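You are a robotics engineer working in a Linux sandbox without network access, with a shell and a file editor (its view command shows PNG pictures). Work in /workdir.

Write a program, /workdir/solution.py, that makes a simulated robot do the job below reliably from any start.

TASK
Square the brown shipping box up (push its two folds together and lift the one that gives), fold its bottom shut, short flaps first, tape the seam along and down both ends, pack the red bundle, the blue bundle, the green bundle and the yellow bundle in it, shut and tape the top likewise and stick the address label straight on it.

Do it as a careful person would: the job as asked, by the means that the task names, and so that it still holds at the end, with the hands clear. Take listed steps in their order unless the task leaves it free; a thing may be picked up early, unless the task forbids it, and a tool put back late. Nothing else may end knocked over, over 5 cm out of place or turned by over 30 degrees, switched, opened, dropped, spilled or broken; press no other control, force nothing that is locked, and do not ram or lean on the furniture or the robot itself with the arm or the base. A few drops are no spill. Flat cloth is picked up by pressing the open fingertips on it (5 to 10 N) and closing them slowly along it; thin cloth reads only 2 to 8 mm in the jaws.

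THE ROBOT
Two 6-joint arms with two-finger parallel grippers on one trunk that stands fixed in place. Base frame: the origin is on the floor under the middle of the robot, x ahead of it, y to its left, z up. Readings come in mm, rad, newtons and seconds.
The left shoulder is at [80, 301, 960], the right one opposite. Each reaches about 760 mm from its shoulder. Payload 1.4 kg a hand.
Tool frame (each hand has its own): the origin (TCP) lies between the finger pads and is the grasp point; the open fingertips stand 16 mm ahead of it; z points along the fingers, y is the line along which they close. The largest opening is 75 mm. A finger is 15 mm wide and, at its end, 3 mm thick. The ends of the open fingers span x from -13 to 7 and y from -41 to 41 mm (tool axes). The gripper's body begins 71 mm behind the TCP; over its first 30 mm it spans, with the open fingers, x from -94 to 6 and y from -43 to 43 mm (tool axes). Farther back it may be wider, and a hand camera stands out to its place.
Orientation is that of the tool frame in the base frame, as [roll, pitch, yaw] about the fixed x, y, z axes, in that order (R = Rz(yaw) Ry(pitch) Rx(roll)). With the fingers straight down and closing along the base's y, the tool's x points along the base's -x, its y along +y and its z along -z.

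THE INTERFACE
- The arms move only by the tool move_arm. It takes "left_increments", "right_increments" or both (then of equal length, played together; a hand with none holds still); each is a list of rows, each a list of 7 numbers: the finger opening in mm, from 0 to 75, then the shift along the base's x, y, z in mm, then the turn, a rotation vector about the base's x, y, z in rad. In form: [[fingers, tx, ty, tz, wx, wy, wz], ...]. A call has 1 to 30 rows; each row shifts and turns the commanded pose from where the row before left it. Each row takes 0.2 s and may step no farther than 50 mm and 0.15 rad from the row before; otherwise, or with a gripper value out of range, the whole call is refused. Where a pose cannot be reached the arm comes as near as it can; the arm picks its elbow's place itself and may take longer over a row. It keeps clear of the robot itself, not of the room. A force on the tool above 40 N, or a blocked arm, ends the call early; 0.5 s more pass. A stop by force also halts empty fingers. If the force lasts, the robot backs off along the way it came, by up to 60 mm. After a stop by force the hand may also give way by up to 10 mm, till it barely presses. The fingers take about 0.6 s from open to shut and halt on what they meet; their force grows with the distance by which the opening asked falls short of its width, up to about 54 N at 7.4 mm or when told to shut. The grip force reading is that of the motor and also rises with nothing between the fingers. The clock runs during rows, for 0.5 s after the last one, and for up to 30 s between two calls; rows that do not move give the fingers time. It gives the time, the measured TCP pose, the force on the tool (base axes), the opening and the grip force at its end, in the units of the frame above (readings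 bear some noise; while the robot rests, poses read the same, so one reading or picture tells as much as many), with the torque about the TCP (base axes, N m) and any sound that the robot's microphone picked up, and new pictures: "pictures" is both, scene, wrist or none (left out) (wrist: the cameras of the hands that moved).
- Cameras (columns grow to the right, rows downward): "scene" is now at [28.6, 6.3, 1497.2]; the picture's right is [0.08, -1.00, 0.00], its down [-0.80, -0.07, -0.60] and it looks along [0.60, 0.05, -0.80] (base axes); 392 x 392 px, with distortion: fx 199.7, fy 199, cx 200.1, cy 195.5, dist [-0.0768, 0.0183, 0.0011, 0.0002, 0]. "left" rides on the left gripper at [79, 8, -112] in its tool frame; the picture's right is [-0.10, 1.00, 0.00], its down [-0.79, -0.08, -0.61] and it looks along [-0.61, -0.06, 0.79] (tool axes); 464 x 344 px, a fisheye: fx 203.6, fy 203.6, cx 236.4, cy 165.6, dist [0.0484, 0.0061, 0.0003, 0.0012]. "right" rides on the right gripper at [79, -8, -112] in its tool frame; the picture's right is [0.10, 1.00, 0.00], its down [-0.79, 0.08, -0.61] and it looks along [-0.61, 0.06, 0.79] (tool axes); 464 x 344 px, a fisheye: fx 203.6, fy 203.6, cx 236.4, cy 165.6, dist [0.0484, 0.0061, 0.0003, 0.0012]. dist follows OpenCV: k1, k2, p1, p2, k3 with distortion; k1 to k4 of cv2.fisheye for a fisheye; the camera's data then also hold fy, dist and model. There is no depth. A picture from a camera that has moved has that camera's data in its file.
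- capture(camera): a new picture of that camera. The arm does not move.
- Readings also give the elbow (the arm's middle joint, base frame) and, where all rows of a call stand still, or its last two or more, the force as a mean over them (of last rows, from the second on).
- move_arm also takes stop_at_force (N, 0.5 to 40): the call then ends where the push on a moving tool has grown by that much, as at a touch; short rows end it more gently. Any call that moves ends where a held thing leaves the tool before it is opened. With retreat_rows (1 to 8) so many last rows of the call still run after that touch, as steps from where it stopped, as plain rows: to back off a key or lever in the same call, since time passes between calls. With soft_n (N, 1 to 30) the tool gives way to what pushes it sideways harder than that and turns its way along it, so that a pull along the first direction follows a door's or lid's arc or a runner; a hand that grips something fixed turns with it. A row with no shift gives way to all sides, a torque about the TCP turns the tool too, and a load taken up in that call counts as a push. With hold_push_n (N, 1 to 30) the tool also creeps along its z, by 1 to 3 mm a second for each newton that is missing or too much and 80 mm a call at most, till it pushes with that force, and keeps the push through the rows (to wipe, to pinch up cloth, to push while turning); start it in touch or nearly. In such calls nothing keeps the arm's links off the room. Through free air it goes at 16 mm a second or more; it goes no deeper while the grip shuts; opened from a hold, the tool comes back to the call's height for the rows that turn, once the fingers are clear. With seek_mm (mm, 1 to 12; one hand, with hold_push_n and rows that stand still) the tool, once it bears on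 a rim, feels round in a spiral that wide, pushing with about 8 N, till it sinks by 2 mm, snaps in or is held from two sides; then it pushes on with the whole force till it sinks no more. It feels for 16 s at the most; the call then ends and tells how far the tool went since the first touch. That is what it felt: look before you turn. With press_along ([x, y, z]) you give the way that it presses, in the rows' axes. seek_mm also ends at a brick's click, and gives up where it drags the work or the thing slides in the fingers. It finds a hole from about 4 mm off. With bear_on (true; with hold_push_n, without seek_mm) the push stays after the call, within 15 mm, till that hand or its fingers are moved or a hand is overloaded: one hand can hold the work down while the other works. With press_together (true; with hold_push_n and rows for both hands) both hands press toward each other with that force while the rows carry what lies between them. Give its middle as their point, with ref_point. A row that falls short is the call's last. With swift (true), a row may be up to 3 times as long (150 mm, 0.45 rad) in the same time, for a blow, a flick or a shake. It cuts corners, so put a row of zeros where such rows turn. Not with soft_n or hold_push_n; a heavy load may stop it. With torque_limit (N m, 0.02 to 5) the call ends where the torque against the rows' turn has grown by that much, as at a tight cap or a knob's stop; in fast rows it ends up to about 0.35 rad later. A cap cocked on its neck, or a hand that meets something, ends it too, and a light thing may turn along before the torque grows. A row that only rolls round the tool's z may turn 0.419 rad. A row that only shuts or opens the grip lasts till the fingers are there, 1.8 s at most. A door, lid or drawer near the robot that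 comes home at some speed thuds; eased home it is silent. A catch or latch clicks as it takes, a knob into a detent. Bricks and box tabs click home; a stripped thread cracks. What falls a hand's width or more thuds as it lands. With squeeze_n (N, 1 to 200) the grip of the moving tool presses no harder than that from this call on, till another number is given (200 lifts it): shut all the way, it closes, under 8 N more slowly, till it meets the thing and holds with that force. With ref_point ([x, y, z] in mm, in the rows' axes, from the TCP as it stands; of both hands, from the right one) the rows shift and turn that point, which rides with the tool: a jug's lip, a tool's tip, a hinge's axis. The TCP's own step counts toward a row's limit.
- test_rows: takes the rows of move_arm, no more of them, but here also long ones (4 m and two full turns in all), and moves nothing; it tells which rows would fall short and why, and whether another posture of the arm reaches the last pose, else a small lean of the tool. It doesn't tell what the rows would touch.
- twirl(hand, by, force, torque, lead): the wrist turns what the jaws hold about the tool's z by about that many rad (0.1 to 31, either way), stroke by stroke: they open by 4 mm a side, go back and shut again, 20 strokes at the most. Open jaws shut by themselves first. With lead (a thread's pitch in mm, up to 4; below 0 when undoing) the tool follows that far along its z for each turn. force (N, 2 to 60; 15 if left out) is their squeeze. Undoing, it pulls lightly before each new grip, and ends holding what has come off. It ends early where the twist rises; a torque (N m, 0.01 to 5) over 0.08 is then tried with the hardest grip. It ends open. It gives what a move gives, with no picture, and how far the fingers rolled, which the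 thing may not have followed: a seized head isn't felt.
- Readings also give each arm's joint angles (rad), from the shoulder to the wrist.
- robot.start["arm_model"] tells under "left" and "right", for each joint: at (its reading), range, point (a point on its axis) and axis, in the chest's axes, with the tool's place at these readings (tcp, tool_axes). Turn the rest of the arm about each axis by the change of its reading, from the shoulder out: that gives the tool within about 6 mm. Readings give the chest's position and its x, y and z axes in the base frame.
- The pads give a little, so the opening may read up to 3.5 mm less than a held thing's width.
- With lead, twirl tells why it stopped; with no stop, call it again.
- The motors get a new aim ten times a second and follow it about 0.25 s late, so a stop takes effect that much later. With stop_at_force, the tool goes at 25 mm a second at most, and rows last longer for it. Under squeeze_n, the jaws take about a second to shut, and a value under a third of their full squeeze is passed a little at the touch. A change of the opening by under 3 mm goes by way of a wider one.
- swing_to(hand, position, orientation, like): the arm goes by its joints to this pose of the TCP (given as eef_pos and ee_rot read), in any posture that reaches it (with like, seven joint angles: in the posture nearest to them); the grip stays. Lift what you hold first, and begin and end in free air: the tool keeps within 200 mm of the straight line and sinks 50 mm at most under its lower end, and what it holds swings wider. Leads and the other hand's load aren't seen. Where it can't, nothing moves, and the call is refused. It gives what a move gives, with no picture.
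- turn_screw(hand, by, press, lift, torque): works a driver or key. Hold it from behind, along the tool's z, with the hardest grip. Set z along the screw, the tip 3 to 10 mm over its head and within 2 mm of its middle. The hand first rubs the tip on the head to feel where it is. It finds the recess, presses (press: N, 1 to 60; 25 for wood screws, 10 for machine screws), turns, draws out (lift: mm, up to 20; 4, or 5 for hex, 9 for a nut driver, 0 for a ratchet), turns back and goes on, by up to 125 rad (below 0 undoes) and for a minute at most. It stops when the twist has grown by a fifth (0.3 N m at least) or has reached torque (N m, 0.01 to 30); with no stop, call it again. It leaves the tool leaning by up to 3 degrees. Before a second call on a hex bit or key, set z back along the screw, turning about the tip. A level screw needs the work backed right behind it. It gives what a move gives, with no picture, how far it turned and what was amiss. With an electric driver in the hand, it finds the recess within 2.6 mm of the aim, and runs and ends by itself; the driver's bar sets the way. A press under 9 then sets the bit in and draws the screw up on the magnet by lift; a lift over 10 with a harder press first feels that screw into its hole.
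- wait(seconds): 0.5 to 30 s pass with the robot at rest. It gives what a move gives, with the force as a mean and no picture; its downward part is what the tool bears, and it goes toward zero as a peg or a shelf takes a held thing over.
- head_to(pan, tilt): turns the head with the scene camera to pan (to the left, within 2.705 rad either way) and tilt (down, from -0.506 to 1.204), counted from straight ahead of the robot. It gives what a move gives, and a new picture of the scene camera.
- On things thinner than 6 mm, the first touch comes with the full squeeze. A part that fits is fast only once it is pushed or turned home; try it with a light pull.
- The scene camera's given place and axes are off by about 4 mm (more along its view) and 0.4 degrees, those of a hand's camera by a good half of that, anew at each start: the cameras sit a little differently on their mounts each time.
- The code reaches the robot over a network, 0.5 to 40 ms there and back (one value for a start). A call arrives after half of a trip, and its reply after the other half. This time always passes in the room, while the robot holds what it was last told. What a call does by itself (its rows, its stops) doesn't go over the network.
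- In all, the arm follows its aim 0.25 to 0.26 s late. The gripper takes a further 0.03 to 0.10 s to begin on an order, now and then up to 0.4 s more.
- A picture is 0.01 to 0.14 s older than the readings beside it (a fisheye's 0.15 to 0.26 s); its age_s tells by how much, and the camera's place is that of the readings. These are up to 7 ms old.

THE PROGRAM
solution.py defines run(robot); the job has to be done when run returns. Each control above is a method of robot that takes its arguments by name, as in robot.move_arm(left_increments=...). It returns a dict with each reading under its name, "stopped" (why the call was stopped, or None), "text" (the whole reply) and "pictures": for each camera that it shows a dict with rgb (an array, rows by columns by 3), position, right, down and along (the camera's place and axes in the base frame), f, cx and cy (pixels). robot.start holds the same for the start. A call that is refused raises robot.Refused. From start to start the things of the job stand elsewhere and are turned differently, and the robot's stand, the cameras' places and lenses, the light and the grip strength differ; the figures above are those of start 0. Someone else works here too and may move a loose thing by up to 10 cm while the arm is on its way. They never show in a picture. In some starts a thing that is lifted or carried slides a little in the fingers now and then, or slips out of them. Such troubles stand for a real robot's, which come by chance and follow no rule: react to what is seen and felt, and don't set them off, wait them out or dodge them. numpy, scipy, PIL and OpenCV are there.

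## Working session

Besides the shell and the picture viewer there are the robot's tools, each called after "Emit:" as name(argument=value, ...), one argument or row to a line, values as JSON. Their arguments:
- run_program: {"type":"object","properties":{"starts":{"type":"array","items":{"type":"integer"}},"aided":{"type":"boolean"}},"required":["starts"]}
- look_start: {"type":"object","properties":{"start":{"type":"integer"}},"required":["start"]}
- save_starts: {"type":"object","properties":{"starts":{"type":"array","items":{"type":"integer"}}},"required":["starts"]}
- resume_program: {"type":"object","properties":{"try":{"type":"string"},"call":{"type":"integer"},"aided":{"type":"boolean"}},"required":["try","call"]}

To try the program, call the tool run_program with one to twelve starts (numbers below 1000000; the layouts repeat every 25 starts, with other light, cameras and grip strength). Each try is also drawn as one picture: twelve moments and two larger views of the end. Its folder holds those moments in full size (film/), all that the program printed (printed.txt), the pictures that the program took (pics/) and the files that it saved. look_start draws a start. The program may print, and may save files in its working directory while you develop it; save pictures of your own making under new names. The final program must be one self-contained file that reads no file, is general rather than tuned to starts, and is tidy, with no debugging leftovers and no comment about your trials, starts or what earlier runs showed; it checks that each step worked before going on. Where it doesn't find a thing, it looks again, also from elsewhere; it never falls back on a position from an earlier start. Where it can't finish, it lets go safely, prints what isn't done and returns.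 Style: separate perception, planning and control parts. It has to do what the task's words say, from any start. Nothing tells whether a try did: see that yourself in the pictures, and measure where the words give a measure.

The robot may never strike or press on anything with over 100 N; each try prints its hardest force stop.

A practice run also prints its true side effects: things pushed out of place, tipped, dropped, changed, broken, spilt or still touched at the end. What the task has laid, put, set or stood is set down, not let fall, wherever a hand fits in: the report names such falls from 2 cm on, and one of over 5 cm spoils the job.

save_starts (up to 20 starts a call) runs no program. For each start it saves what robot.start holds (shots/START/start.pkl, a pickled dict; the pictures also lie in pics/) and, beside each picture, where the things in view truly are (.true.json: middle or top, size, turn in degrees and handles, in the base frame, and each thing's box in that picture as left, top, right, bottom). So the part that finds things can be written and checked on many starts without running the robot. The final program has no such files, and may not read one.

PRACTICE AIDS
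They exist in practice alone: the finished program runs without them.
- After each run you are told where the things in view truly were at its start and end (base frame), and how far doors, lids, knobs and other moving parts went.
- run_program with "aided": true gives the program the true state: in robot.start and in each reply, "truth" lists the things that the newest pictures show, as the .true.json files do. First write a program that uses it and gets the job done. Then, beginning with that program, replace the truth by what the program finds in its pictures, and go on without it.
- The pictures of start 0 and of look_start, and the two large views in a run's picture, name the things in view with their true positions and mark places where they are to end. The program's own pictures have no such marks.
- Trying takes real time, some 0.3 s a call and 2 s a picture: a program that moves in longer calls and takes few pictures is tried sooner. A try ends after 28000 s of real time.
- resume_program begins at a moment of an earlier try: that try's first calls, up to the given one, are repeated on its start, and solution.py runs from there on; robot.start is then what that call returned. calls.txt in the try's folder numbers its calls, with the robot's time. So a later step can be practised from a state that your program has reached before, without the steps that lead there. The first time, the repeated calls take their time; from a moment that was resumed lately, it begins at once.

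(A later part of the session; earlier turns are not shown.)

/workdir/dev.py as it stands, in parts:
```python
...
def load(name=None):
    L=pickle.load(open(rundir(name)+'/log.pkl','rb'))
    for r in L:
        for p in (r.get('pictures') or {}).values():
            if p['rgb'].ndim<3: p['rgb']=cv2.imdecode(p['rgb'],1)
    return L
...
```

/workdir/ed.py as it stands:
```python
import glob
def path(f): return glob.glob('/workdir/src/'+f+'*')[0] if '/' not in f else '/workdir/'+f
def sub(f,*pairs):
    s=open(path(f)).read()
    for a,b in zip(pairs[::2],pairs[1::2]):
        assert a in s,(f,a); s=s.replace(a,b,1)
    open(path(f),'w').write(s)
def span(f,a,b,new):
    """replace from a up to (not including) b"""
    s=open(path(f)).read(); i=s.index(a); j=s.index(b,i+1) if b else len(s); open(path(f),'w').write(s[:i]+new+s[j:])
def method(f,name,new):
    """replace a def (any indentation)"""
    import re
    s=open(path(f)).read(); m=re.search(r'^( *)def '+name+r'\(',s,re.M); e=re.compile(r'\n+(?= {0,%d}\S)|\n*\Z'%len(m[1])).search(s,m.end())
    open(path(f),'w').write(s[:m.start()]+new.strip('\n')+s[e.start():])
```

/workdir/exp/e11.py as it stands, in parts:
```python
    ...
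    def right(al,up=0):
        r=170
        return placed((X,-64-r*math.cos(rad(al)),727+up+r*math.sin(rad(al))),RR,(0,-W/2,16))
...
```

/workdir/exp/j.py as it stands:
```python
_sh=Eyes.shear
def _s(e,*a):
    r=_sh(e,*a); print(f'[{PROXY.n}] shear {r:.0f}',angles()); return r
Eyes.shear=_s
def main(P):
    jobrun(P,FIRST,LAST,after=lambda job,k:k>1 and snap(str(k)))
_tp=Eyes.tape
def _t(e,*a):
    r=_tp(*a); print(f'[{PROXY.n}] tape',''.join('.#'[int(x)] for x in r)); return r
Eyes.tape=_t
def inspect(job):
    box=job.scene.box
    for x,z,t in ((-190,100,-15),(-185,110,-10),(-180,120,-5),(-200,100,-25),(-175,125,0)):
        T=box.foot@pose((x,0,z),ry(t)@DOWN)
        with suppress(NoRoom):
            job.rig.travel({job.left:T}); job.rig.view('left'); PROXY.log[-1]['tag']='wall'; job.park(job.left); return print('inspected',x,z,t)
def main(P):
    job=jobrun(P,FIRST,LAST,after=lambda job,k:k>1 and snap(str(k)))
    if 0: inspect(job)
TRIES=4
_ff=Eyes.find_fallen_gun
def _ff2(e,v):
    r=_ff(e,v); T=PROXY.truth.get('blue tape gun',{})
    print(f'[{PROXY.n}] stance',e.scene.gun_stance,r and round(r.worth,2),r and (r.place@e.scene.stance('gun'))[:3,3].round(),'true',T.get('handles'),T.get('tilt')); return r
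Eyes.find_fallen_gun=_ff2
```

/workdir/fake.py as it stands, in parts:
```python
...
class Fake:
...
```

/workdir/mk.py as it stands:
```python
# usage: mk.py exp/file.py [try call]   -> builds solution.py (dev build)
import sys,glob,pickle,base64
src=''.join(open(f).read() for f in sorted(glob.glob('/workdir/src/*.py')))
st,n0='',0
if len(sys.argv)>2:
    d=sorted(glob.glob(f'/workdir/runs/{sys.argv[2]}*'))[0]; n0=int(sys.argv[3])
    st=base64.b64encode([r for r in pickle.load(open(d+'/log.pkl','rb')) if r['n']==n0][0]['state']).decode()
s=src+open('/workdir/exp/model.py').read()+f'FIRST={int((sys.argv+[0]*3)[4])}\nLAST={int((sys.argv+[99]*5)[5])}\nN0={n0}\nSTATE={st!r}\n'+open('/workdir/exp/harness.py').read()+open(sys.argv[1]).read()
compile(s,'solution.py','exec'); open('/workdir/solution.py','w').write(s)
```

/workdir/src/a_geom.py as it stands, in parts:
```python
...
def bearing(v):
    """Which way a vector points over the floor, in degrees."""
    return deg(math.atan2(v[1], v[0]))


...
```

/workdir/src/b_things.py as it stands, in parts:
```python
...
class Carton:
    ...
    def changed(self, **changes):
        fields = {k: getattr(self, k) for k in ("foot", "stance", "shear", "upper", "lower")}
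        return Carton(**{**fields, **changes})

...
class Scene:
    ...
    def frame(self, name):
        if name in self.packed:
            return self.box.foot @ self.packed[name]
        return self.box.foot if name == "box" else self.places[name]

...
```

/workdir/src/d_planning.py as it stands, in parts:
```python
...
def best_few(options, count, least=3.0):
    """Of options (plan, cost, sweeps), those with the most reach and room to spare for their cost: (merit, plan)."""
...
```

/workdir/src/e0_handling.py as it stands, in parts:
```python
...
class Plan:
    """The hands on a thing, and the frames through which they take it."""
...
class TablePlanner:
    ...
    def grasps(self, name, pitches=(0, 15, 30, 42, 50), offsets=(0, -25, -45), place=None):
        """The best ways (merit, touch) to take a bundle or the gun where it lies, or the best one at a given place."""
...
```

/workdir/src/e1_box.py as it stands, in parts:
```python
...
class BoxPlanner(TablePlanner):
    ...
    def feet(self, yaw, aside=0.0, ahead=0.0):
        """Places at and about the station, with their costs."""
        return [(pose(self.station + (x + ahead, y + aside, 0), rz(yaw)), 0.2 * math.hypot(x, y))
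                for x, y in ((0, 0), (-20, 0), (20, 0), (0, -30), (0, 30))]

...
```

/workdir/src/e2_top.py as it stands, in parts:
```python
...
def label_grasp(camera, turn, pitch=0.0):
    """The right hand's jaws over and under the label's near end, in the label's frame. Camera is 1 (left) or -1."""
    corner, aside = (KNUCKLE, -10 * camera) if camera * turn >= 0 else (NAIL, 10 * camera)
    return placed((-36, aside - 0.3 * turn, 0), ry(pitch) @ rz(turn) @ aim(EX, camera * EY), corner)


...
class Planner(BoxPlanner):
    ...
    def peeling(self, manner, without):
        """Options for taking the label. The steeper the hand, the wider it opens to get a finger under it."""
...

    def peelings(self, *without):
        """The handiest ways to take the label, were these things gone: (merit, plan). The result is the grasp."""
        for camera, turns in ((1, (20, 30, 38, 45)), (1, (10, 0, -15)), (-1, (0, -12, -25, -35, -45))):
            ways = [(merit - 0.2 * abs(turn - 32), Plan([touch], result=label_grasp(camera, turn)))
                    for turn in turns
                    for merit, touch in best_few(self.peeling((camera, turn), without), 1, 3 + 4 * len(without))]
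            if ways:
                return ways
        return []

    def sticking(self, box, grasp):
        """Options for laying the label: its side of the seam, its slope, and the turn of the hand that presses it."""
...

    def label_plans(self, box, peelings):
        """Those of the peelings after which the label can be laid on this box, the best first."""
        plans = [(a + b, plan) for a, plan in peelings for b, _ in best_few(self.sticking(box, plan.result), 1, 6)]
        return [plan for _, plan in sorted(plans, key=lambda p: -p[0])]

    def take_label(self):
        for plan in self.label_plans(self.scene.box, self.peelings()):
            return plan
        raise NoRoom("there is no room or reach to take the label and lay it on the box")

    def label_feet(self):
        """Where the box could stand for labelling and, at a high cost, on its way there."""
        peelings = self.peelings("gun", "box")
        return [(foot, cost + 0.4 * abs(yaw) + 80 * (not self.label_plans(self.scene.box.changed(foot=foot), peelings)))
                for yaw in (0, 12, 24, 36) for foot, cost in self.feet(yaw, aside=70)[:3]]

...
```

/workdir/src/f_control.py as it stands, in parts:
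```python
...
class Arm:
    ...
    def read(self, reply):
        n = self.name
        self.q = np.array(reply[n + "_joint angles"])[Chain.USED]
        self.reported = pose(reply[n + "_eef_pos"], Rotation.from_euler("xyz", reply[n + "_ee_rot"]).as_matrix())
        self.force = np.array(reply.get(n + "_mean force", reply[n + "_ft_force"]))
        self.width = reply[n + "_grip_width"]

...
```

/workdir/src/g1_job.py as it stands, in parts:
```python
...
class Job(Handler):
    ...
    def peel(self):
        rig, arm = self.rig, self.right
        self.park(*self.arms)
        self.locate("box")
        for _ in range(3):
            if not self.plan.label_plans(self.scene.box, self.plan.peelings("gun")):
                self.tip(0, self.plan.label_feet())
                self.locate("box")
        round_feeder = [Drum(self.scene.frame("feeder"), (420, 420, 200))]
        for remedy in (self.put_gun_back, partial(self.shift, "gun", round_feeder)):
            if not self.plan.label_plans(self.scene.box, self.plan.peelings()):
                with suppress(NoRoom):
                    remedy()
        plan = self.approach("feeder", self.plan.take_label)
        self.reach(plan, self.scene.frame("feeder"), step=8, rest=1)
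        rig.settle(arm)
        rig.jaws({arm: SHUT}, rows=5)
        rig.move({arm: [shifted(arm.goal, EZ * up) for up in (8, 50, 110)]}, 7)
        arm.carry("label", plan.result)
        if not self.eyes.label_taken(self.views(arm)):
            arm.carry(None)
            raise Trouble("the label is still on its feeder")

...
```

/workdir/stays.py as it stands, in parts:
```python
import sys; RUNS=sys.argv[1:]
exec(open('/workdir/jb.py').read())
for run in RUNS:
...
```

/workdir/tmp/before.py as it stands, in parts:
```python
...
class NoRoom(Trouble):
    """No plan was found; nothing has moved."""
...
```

```bash
cd /workdir && sed -n 80,120p fake.py; cat jb.py | head -30; FROM=13 WHY=6 SHOW=13 python3 fake.py 20/0 2>&1 | tail -30 | cut -c1-250
```

```text
    job.park(*job.arms); t0=time.process_time(); res='ok'; ims=[topview(sc,f'{i}/{seed}')]
    first,last=int(os.environ.get('FROM',1)),int(os.environ.get('TO',99)); ck=lambda k:f'/workdir/tmp/ck/{i}_{seed}_{k}.pkl'
    while first>1 and not os.path.exists(ck(first)): first-=1
    if first>1:
        A,s,j,f.r,f.t=pickle.load(open(ck(first),'rb')); sc.__dict__.update(s); job.__dict__.update(j)
        for a,d in zip(job.arms,A): a.__dict__.update(d)
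    if os.environ.get('SCATTER'):
        R=np.random.default_rng(i+1000*int(os.environ['SCATTER'])); ck=lambda k:'/dev/null'
        for n in BUNDLES:
            old=sc.frame(n)
            for _ in range(50):
                sc.put(n,nudged(old,*(rz(R.uniform(0,360))@EX*R.uniform(50,100))[:2],R.uniform(-60,60))); P=apply(sc.frame(n),footprint(PARTS[n]))
                if clearance(P,0,sc.blocks(n,'table')+[Block(job.plan.packing_place,(250,180,300))])>4 and (sc.only('table')[0].distance(P*(1,1,0)+(0,0,735))<0).all() and np.hypot(*(sc.frame(n)[:2,3]-(60,300)))<720: break
            else: sc.put(n,old)
        ims=[topview(sc,str(i))]
    if os.environ.get('FALL'):
        R=np.random.default_rng(i+1000*int(os.environ['FALL'])); ck=lambda k:'/dev/null'; f.stance=sc.gun_stance=int(R.choice([0,0,1,1,2,2,3,3,4])); del sc.places['gun']
        while True:
            G=pose((R.uniform(430,620),R.uniform(-420,-130),TABLE+29),rz(R.uniform(0,360)))@pose(-apply(sc.stance('gun'),(100,10,0))*(1,1,0)); P=apply(G,footprint(sc.parts('gun')))
            if clearance(P,0,sc.blocks('table'))>2: break
        job.tape=job.take_gun; f.dropped['gun']=G; sc.gun_stance=None; H=G@GUN_STANCES[f.stance]; v=H[:3,3]-(60,-300,0); log.append('S%d r%.0f a%.0f'%(f.stance,np.hypot(*v[:2]),wrap(bearing(H[:3,0])-bearing(v),360)))
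    if at: restore(job,at[0],int(at[1])); first=int(at[2]); i=at[0]; f.move_arm()
    for k,(what,step,*args) in enumerate(job.steps()):
        if first<=k<=last:
            pickle.dump(([a.__dict__ for a in job.arms],sc.__dict__,{k:v for k,v in job.__dict__.items() if not callable(v) and k not in('rig','left','right','scene','eyes','plan','arms')},{k:v for k,v in f.r.items() if k!='pictures'},f.t),open(ck(k),'wb'))
            if os.environ.get('INJECT'):
                f.R=np.random.default_rng([int(os.environ['INJECT']),k,i if not at else 0]); n=f.calls+f.R.integers(1,[0,45,16,10,40,50,35,30,20,20,20,45,50,40,18][k]); f.fault=lambda f:f.calls==n; f.last=''
            try: job.attempt(step,*args) if f.fault else step(*args)
            except Trouble as e:
                res=f'FAIL {k} {what}: {e} @'+'<'.join(x.name+str(x.lineno) for x in traceback.extract_tb(e.__traceback__)[:0:-1] if 'src/g' in x.filename)+f' box{sc.box.foot[:2,3].round()} {sc.box.yaw:.0f}'+(' AFTER '+f.last if f.fault else '')
                if 'room or reach' in str(e) and os.environ.get('WHY'):
                    for opts in FAILED[-int(os.environ['WHY']):]:
                        rank=sorted(((min(min(s.reach(),s.room()) for s in sw),n) for n,(_,_,sw) in enumerate(opts[:300])),reverse=True)
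                        for v,n in rank[:2]:
                            m,s=min(enumerate(opts[n][2]),key=lambda s:min(s[1].reach(),s[1].room())); res+=f'\n    {s.arm.name} opt{n} sweep{m} {v:.0f} '+culprit(s,sc)
                    res+='\n   '
                if 'free way' in str(e):
                    arm,a,b,o,op=ROUTES[-1]
                    for q in(a,b): res+=f'\n    {arm.name} {arm.pose_at(q)[:3,3].round()} q{np.degrees(q).round()} '+culprit(Sweep(arm,[arm.pose_at(q)],None,[],None),sc)+(f' apart {arms_apart(arm,q[None],o,op[None])}' if o else '')
                break
            if show==k: ims.append(topview(sc,what))
import sys; sys.argv=['x']; __name__='x'
exec(open('/workdir/fake.py').read())
def jobat(run,call):
    f=Fake(); job=Job(f); f.rig=job.rig; restore(job,run,call); return job
def why(sc,n=3,k=-1):
    opts=FAILED[k]; rank=sorted(((min(min(s.reach(),s.room()) for s in sw),n) for n,(_,_,sw) in enumerate(opts[:300])),reverse=True)
    for v,n in rank[:n]:
        m,s=min(enumerate(opts[n][2]),key=lambda s:min(s[1].reach(),s[1].room())); print(f'    {s.arm.name} opt{n} sweep{m} {v:.0f} '+culprit(s,sc))
from functools import lru_cache as _lc
_load=_lc(2)(load)
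def views2(run,n,count=2):
    L=_load(run); job=jobat(run,n-1); out=[]
    st=rich(pickle.loads([r for r in L if r['n']==n-1][0]['state']))
    for r in [r for r in L if r['n']<=n and r['pictures']][-count:]:
        (c,p),=r['pictures'].items(); v=View(p,c)
        for a in job.arms: a.__dict__.update(st[a.name]); a.read([x for x in L if x['n']<=n and 'left_eef_pos' in x][-1])
        if c=='scene': v.pose=v.nominal@st['head']
        else: a=job.rig.arms[c]; v.pose=a.pose@inv(a.reported)@v.pose@a.mount
        for a in job.arms: v.hide(*a.outline(a.q))
        out.append(v)
    job.scene.__dict__.update(st['scene'])
    return job,out
20/0 FAIL 13 sticking the label on: there is no room or reach to take the label and lay it on the box @approach91<peel488<label463 box[435.  95.] 0
    right opt4 sweep1 2 slack j3:27@3 feeder:-1@3/[-13 -24  16] body:1@0/[   6  -45 -101]
    right opt3 sweep0 -27 slack j5:23@1 feeder:-5@3/[-13 -22  16] body:-8@0/[   6  -45 -101]
    right opt1 sweep2 5 slack j6:5@1 box:-2@0/[ -9 -26 -35]
    right opt0 sweep2 5 slack j6:5@1 box:-2@0/[ -9 -26 -35]
    right opt4 sweep1 -1 slack j3:11@3 feeder:-1@3/[-13 -24  16] body:-1@0/[ -44  -45 -101]
    right opt3 sweep0 -19 slack j3:7@2 feeder:-5@3/[-13 -23  16] body:-7@0/[ -27  -45 -101]
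    right opt4 sweep1 2 slack j3:19@3 feeder:-1@3/[-13 -24  16] body:1@0/[ -11  -45 -101]
    right opt3 sweep0 -24 slack j3:15@3 feeder:-5@3/[-13 -22  16] body:-8@0/[   6  -45 -101]
    right opt4 sweep1 2 slack j3:27@3 feeder:-1@3/[-13 -24  16] body:1@0/[   6  -45 -101]
    right opt3 sweep0 -27 slack j5:23@1 feeder:-5@3/[-13 -22  16] body:-8@0/[   6  -45 -101]
    right opt1 sweep2 5 slack j6:5@1 box:-2@0/[ -9 -26 -35]
    right opt0 sweep2 5 slack j6:5@1 box:-2@0/[ -9 -26 -35]
    p:gun p:gun  t=687 cpu=9
```

```bash
cd /workdir && sed -n 1,75p src/d_planning.py; cat > t6.py <<'EOF'
exec(open('/workdir/jb.py').read())
def at(i,seed,k):
    f=Fake(); job=Job(f); A,s,j,f.r,f.t=pickle.load(open(f'/workdir/tmp/ck/{i}_{seed}_{k}.pkl','rb')); job.scene.__dict__.update(s); job.__dict__.update(j)
    for a,d in zip(job.arms,A): a.__dict__.update(d)
    return job
import __main__; __main__.__dict__.update(globals())
job=at(20,0,13); P=job.plan; sc=job.scene
print(sc.frame('feeder')[:3,3],bearing(sc.frame('feeder')[:3,0]),job.right.shift,np.degrees(job.right.offsets))
for camera, turns in ((1, (20, 30, 38, 45)), (1, (10, 0, -15)), (-1, (0, -12, -25, -35, -45))):
    for t in turns:
        m=[(round(m,1)) for m,_ in best_few(P.peeling((camera,t),('gun','box')),1,-99)]
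        st=[round(best_few(P.sticking(sc.box.changed(foot=P.feet(yaw,aside=70)[0][0]),label_grasp(camera,t)),1,-999)[0][0]) for yaw in (0,12,24,36)]
        print(camera,t,m,st)
EOF
python3 t6.py
```

```text
# ============================================================================
# Planning: reach, clearance and routes
# ============================================================================
class Trouble(Exception):
    """A step can't be done or didn't work."""


class NoRoom(Trouble):
    """No plan was found; nothing has moved."""


class Spoilt(Trouble):
    """Trying again won't mend it."""


ROOMY = 25.0                        # more clearance than this is of no further use, mm
MM_PER_RAD = 160.0                  # makes a joint's slack comparable to a clearance


def clearance(points, radii, blocks):
    """The least distance between balls (last axis) and blocks."""
    least = np.full(points.shape[:-2], 3 * ROOMY)
    low, high = points.reshape(-1, 3).min(0) - 100, points.reshape(-1, 3).max(0) + 100
    for block in blocks:
        corners = block.corners()
        if (corners.max(0) > low).all() and (corners.min(0) < high).all():
            least = np.minimum(least, (block.distance(points) - radii).min(-1))
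    return least


def arm_clearance(arm, track, blocks, width=None, held=None):
    """How far the arm stays from the blocks, the robot's body and itself, at each posture of the track."""
    points, radii = arm.outline(track, width, held)
    hand = points[:, len(LIMB_RADII):]
    upper_arm = np.array([cdist(h, p[:6]).min() for h, p in zip(hand, points)]) - LIMB_RADII[0]
    return np.minimum(upper_arm, clearance(points[:, 3:], radii[3:], blocks + BODY))


def arms_apart(arm, track, other, other_track, *hands):
    (a, ra), (b, rb) = arm.outline(track, *hands), other.outline(other_track, *hands)
    b = np.broadcast_to(b, (len(a),) + b.shape[1:])
    return np.array([(cdist(p, q) - ra[:, None] - rb).min() for p, q in zip(a, b)]) - 10


class Sweep:
    """Tool poses that an arm has to reach without touching the blocks."""

    def __init__(self, arm, poses, width, blocks=(), held=(), allow=0.0, gain=1.0):
        self.arm, self.width, self.blocks, self.held = arm, width, list(blocks), held
        self.allow, self.gain = allow, gain     # for blocks that have to be approached closely
        self.track = arm.solve(np.array(poses), rough=True)

    def reach(self):
        return MM_PER_RAD * self.arm.chain.slack(self.track).min()

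    def room(self):
        track = self.track - self.arm.sag(self.track)
        return self.gain * (self.allow + arm_clearance(self.arm, track, self.blocks, self.width, self.held).min())


class Meeting:
    """Like a sweep, but against the other arm at the start of its own."""

    def __init__(self, sweep, other):
        self.reach = sweep.reach
        self.room = lambda: 12 + arms_apart(sweep.arm, sweep.track, other.arm, other.track[:1], other.width, ()).min()


def best_few(options, count, least=3.0):
    """Of options (plan, cost, sweeps), those with the most reach and room to spare for their cost: (merit, plan)."""
    reached = [(min(ROOMY, *(s.reach() for s in sweeps)), cost, plan, sweeps) for plan, cost, sweeps in options]
    best, bar = [], -np.inf
    for spare, cost, plan, sweeps in sorted(reached, key=lambda r: r[1] - r[0]):
        for sweep in sweeps:
            if spare >= least and spare - cost > bar:
[ 353. -395.  815.] -26.999999999999993 [-6.73  1.8   0.06] [ 0.37 -0.02  0.08 -1.6  -1.09 -3.61]
1 20 [np.float64(-9.4)] [-2, 3, 3, 3]
1 30 [np.float64(-14.3)] [-3, -3, -3, -3]
1 38 [np.float64(-11.4)] [-3, 1, 1, 1]
1 45 [np.float64(-11.5)] [-6, 0, 0, 0]
1 10 [np.float64(-23.1)] [-12, 7, 9, 9]
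1 0 [np.float64(-27.1)] [-48, 5, 9, 9]
1 -15 [np.float64(-22.3)] [-159, -49, 2, 9]
-1 0 [np.float64(-6.8)] [9, 9, 9, 9]
-1 -12 [np.float64(14.0)] [3, 8, 8, 6]
-1 -25 [15.0] [-50, -14, -1, -1]
-1 -35 [18.5] [-216, -32, -11, -1]
-1 -45 [np.float64(20.5)] [-368, -197, -14, -8]
```

```bash
cd /workdir && cat > /tmp/e.py <<'EOF'
exec(open('/workdir/ed.py').read())
method('e2','peelings','''
    def peelings(self, *without):
        """Sets of ways (merit, plan) to take the label were these things gone, handiest first. Results are grasps."""
        manners = (1, (20, 30, 38, 45)), (1, (10, 0, -15)), (-1, (0, -12, -25, -35, -45))
        for least, (camera, turns) in product((9, 3) if without else (6, 0), manners):
            ways = [(merit - 0.2 * abs(turn - 32), Plan([touch], result=label_grasp(camera, turn)))
                    for turn in turns for merit, touch in best_few(self.peeling((camera, turn), without), 1, least)]
            if ways:
                yield ways
        yield []
''')
method('e2','take_label','''
    def take_label(self):
        for peelings in self.peelings():
            for plan in self.label_plans(self.scene.box, peelings, 3):
                return plan
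        raise NoRoom("there is no room or reach to take the label and lay it on the box")
''')
sub('e2','def label_plans(self, box, peelings):','def label_plans(self, box, peelings, least=6):',
 '''        plans = [(a + b, plan) for a, plan in peelings for b, _ in best_few(self.sticking(box, plan.result), 1, 6)]
''','''        plans = [(a + b, plan) for a, plan in peelings
                 for b, _ in best_few(self.sticking(box, plan.result), 1, least)]
''',
 'peelings = self.peelings("gun", "box")','peelings = next(self.peelings("gun", "box"))')
sub('g1','self.plan.peelings("gun")):','next(self.plan.peelings("gun"))):',
 'if not self.plan.label_plans(self.scene.box, self.plan.peelings()):','if not self.plan.label_plans(self.scene.box, next(self.plan.peelings())):')
EOF
python3 /tmp/e.py; awk 'length>120' src/*.py; ls tmp/ck | grep "_13.pkl" | tr '\n' ' '; (FROM=13 LAB=1 python3 fake.py 0 1 2 3 4 5 6 7 8 9 10 11 12 > tmp/f1.txt 2>&1 &  FROM=13 LAB=1 python3 fake.py 13 14 15 16 17 18 19 20 21 22 23 24 > tmp/f2.txt 2>&1; wait); cat tmp/f1.txt tmp/f2.txt | cut -c1-200
```

```text
057_start8_0_13.pkl 060_start30_0_13.pkl 0_0_13.pkl 100_0_13.pkl 101_0_13.pkl 102_0_13.pkl 103_0_13.pkl 104_0_13.pkl 105_0_13.pkl 106_0_13.pkl 107_0_13.pkl 108_0_13.pkl 109_0_13.pkl 10_0_13.pkl 110_0_13.pkl 111_0_13.pkl 112_0_13.pkl 113_0_13.pkl 114_0_13.pkl 115_0_13.pkl 116_0_13.pkl 117_0_13.pkl 118_0_13.pkl 119_0_13.pkl 11_0_13.pkl 120_0_13.pkl 121_0_13.pkl 122_0_13.pkl 123_0_13.pkl 124_0_13.pkl 125_0_13.pkl 126_0_13.pkl 127_0_13.pkl 128_0_13.pkl 129_0_13.pkl 12_0_13.pkl 130_0_13.pkl 131_0_13.pkl 132_0_13.pkl 133_0_13.pkl 134_0_13.pkl 13_0_13.pkl 140_0_13.pkl 141_0_13.pkl 142_0_13.pkl 143_0_13.pkl 144_0_13.pkl 145_0_13.pkl 146_0_13.pkl 147_0_13.pkl 148_0_13.pkl 149_0_13.pkl 14_0_13.pkl 150_0_13.pkl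 151_0_13.pkl 153_0_13.pkl 154_0_13.pkl 155_0_13.pkl 156_0_13.pkl 157_0_13.pkl 158_0_13.pkl 159_0_13.pkl 15_0_13.pkl 160_0_13.pkl 161_0_13.pkl 162_0_13.pkl 163_0_13.pkl 164_0_13.pkl 165_0_13.pkl 166_0_13.pkl 167_0_13.pkl 169_0_13.pkl 16_0_13.pkl 170_0_13.pkl 171_0_13.pkl 172_0_13.pkl 173_0_13.pkl 174_0_13.pkl 17_0_13.pkl 18_0_13.pkl 19_0_13.pkl 1_0_13.pkl 20_0_13.pkl 21_0_13.pkl 22_0_13.pkl 23_0_13.pkl 24_0_13.pkl 2_0_13.pkl 3_0_13.pkl 4_0_13.pkl 5_0_13.pkl 6_0_13.pkl 7_0_13.pkl 8_0_13.pkl 9_0_13.pkl 0/0 ok L(1 30 y0 (-40, 19, -65)) p:gun {'smooth529.smooth:apart': -4} t=745 cpu=5
1/0 ok L(1 20 y0 (-40, 26, -65)) p:gun  t=750 cpu=7
2/0 ok L(1 20 y0 (-40, 26, -65)) p:gun  t=737 cpu=8
3/0 ok L(1 38 y0 (-40, 26, -65)) p:gun  t=726 cpu=6
5/0 ok L(1 30 y0 (-40, 19, -65)) p:gun {'smooth529.smooth:apart': -4} t=746 cpu=6
4/0 ok L(1 30 y0 (-40, 19, -65)) p:gun {'smooth529.smooth:apart': -4} t=811 cpu=7
6/0 ok L(1 30 y0 (-40, 19, -65)) p:gun {'smooth529.smooth:apart': -4} t=732 cpu=6
7/0 ok L(1 38 y0 (-40, 26, -65)) p:gun  t=715 cpu=7
8/0 ok L(1 20 y12 (-40, 33, -65)) p:gun  t=736 cpu=4
9/0 ok L(1 20 y0 (-40, 26, -65)) p:gun  t=771 cpu=7
10/0 ok L(1 38 y0 (-40, 19, -65)) p:gun {'smooth529.smooth:apart': -4} t=742 cpu=6
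11/0 ok L(1 30 y0 (-40, 19, -65)) p:gun {'smooth529.smooth:apart': -4} t=755 cpu=6
12/0 ok L(1 30 y0 (-40, 19, -65)) p:gun {'smooth529.smooth:apart': -4} t=754 cpu=7
14/0 ok L(1 38 y0 (-40, 26, -65)) p:gun  t=699 cpu=7
13/0 ok L(1 20 y0 (-40, 26, -65)) p:gun  t=729 cpu=8
16/0 ok L(1 20 y0 (-40, 26, -65)) p:gun  t=742 cpu=5
15/0 ok L(1 45 y0 (-40, 26, -65)) p:gun  t=756 cpu=7
17/0 ok L(1 38 y0 (-40, 19, -65)) p:gun {'smooth529.smooth:apart': -4} t=737 cpu=8
18/0 ok L(1 20 y0 (-40, 26, -65)) p:gun  t=722 cpu=7
19/0 ok L(1 20 y0 (-40, 26, -65)) p:gun  t=765 cpu=4
20/0 ok L(-1 -12 y0 (-40, 33, -65)) p:gun  t=721 cpu=6
21/0 ok L(1 45 y0 (-40, 19, -65)) p:gun {'smooth529.smooth:apart': -4} t=781 cpu=8
22/0 ok L(1 38 y0 (-40, 26, -65)) p:gun  t=769 cpu=7
23/0 ok L(1 38 y0 (-40, 26, -65)) p:gun  t=752 cpu=8
24/0 ok L(1 20 y0 (-40, 26, -65)) p:gun  t=743 cpu=5
```

```bash
cd /workdir; python3 mk.py exp/j.py; (nohup python3 fake.py 0 1 2 3 4 5 6 7 8 9 10 11 12 13 14 15 16 17 18 19 20 21 22 23 24 > tmp/f1.txt 2>&1 &)
```

```text
(no output)
```

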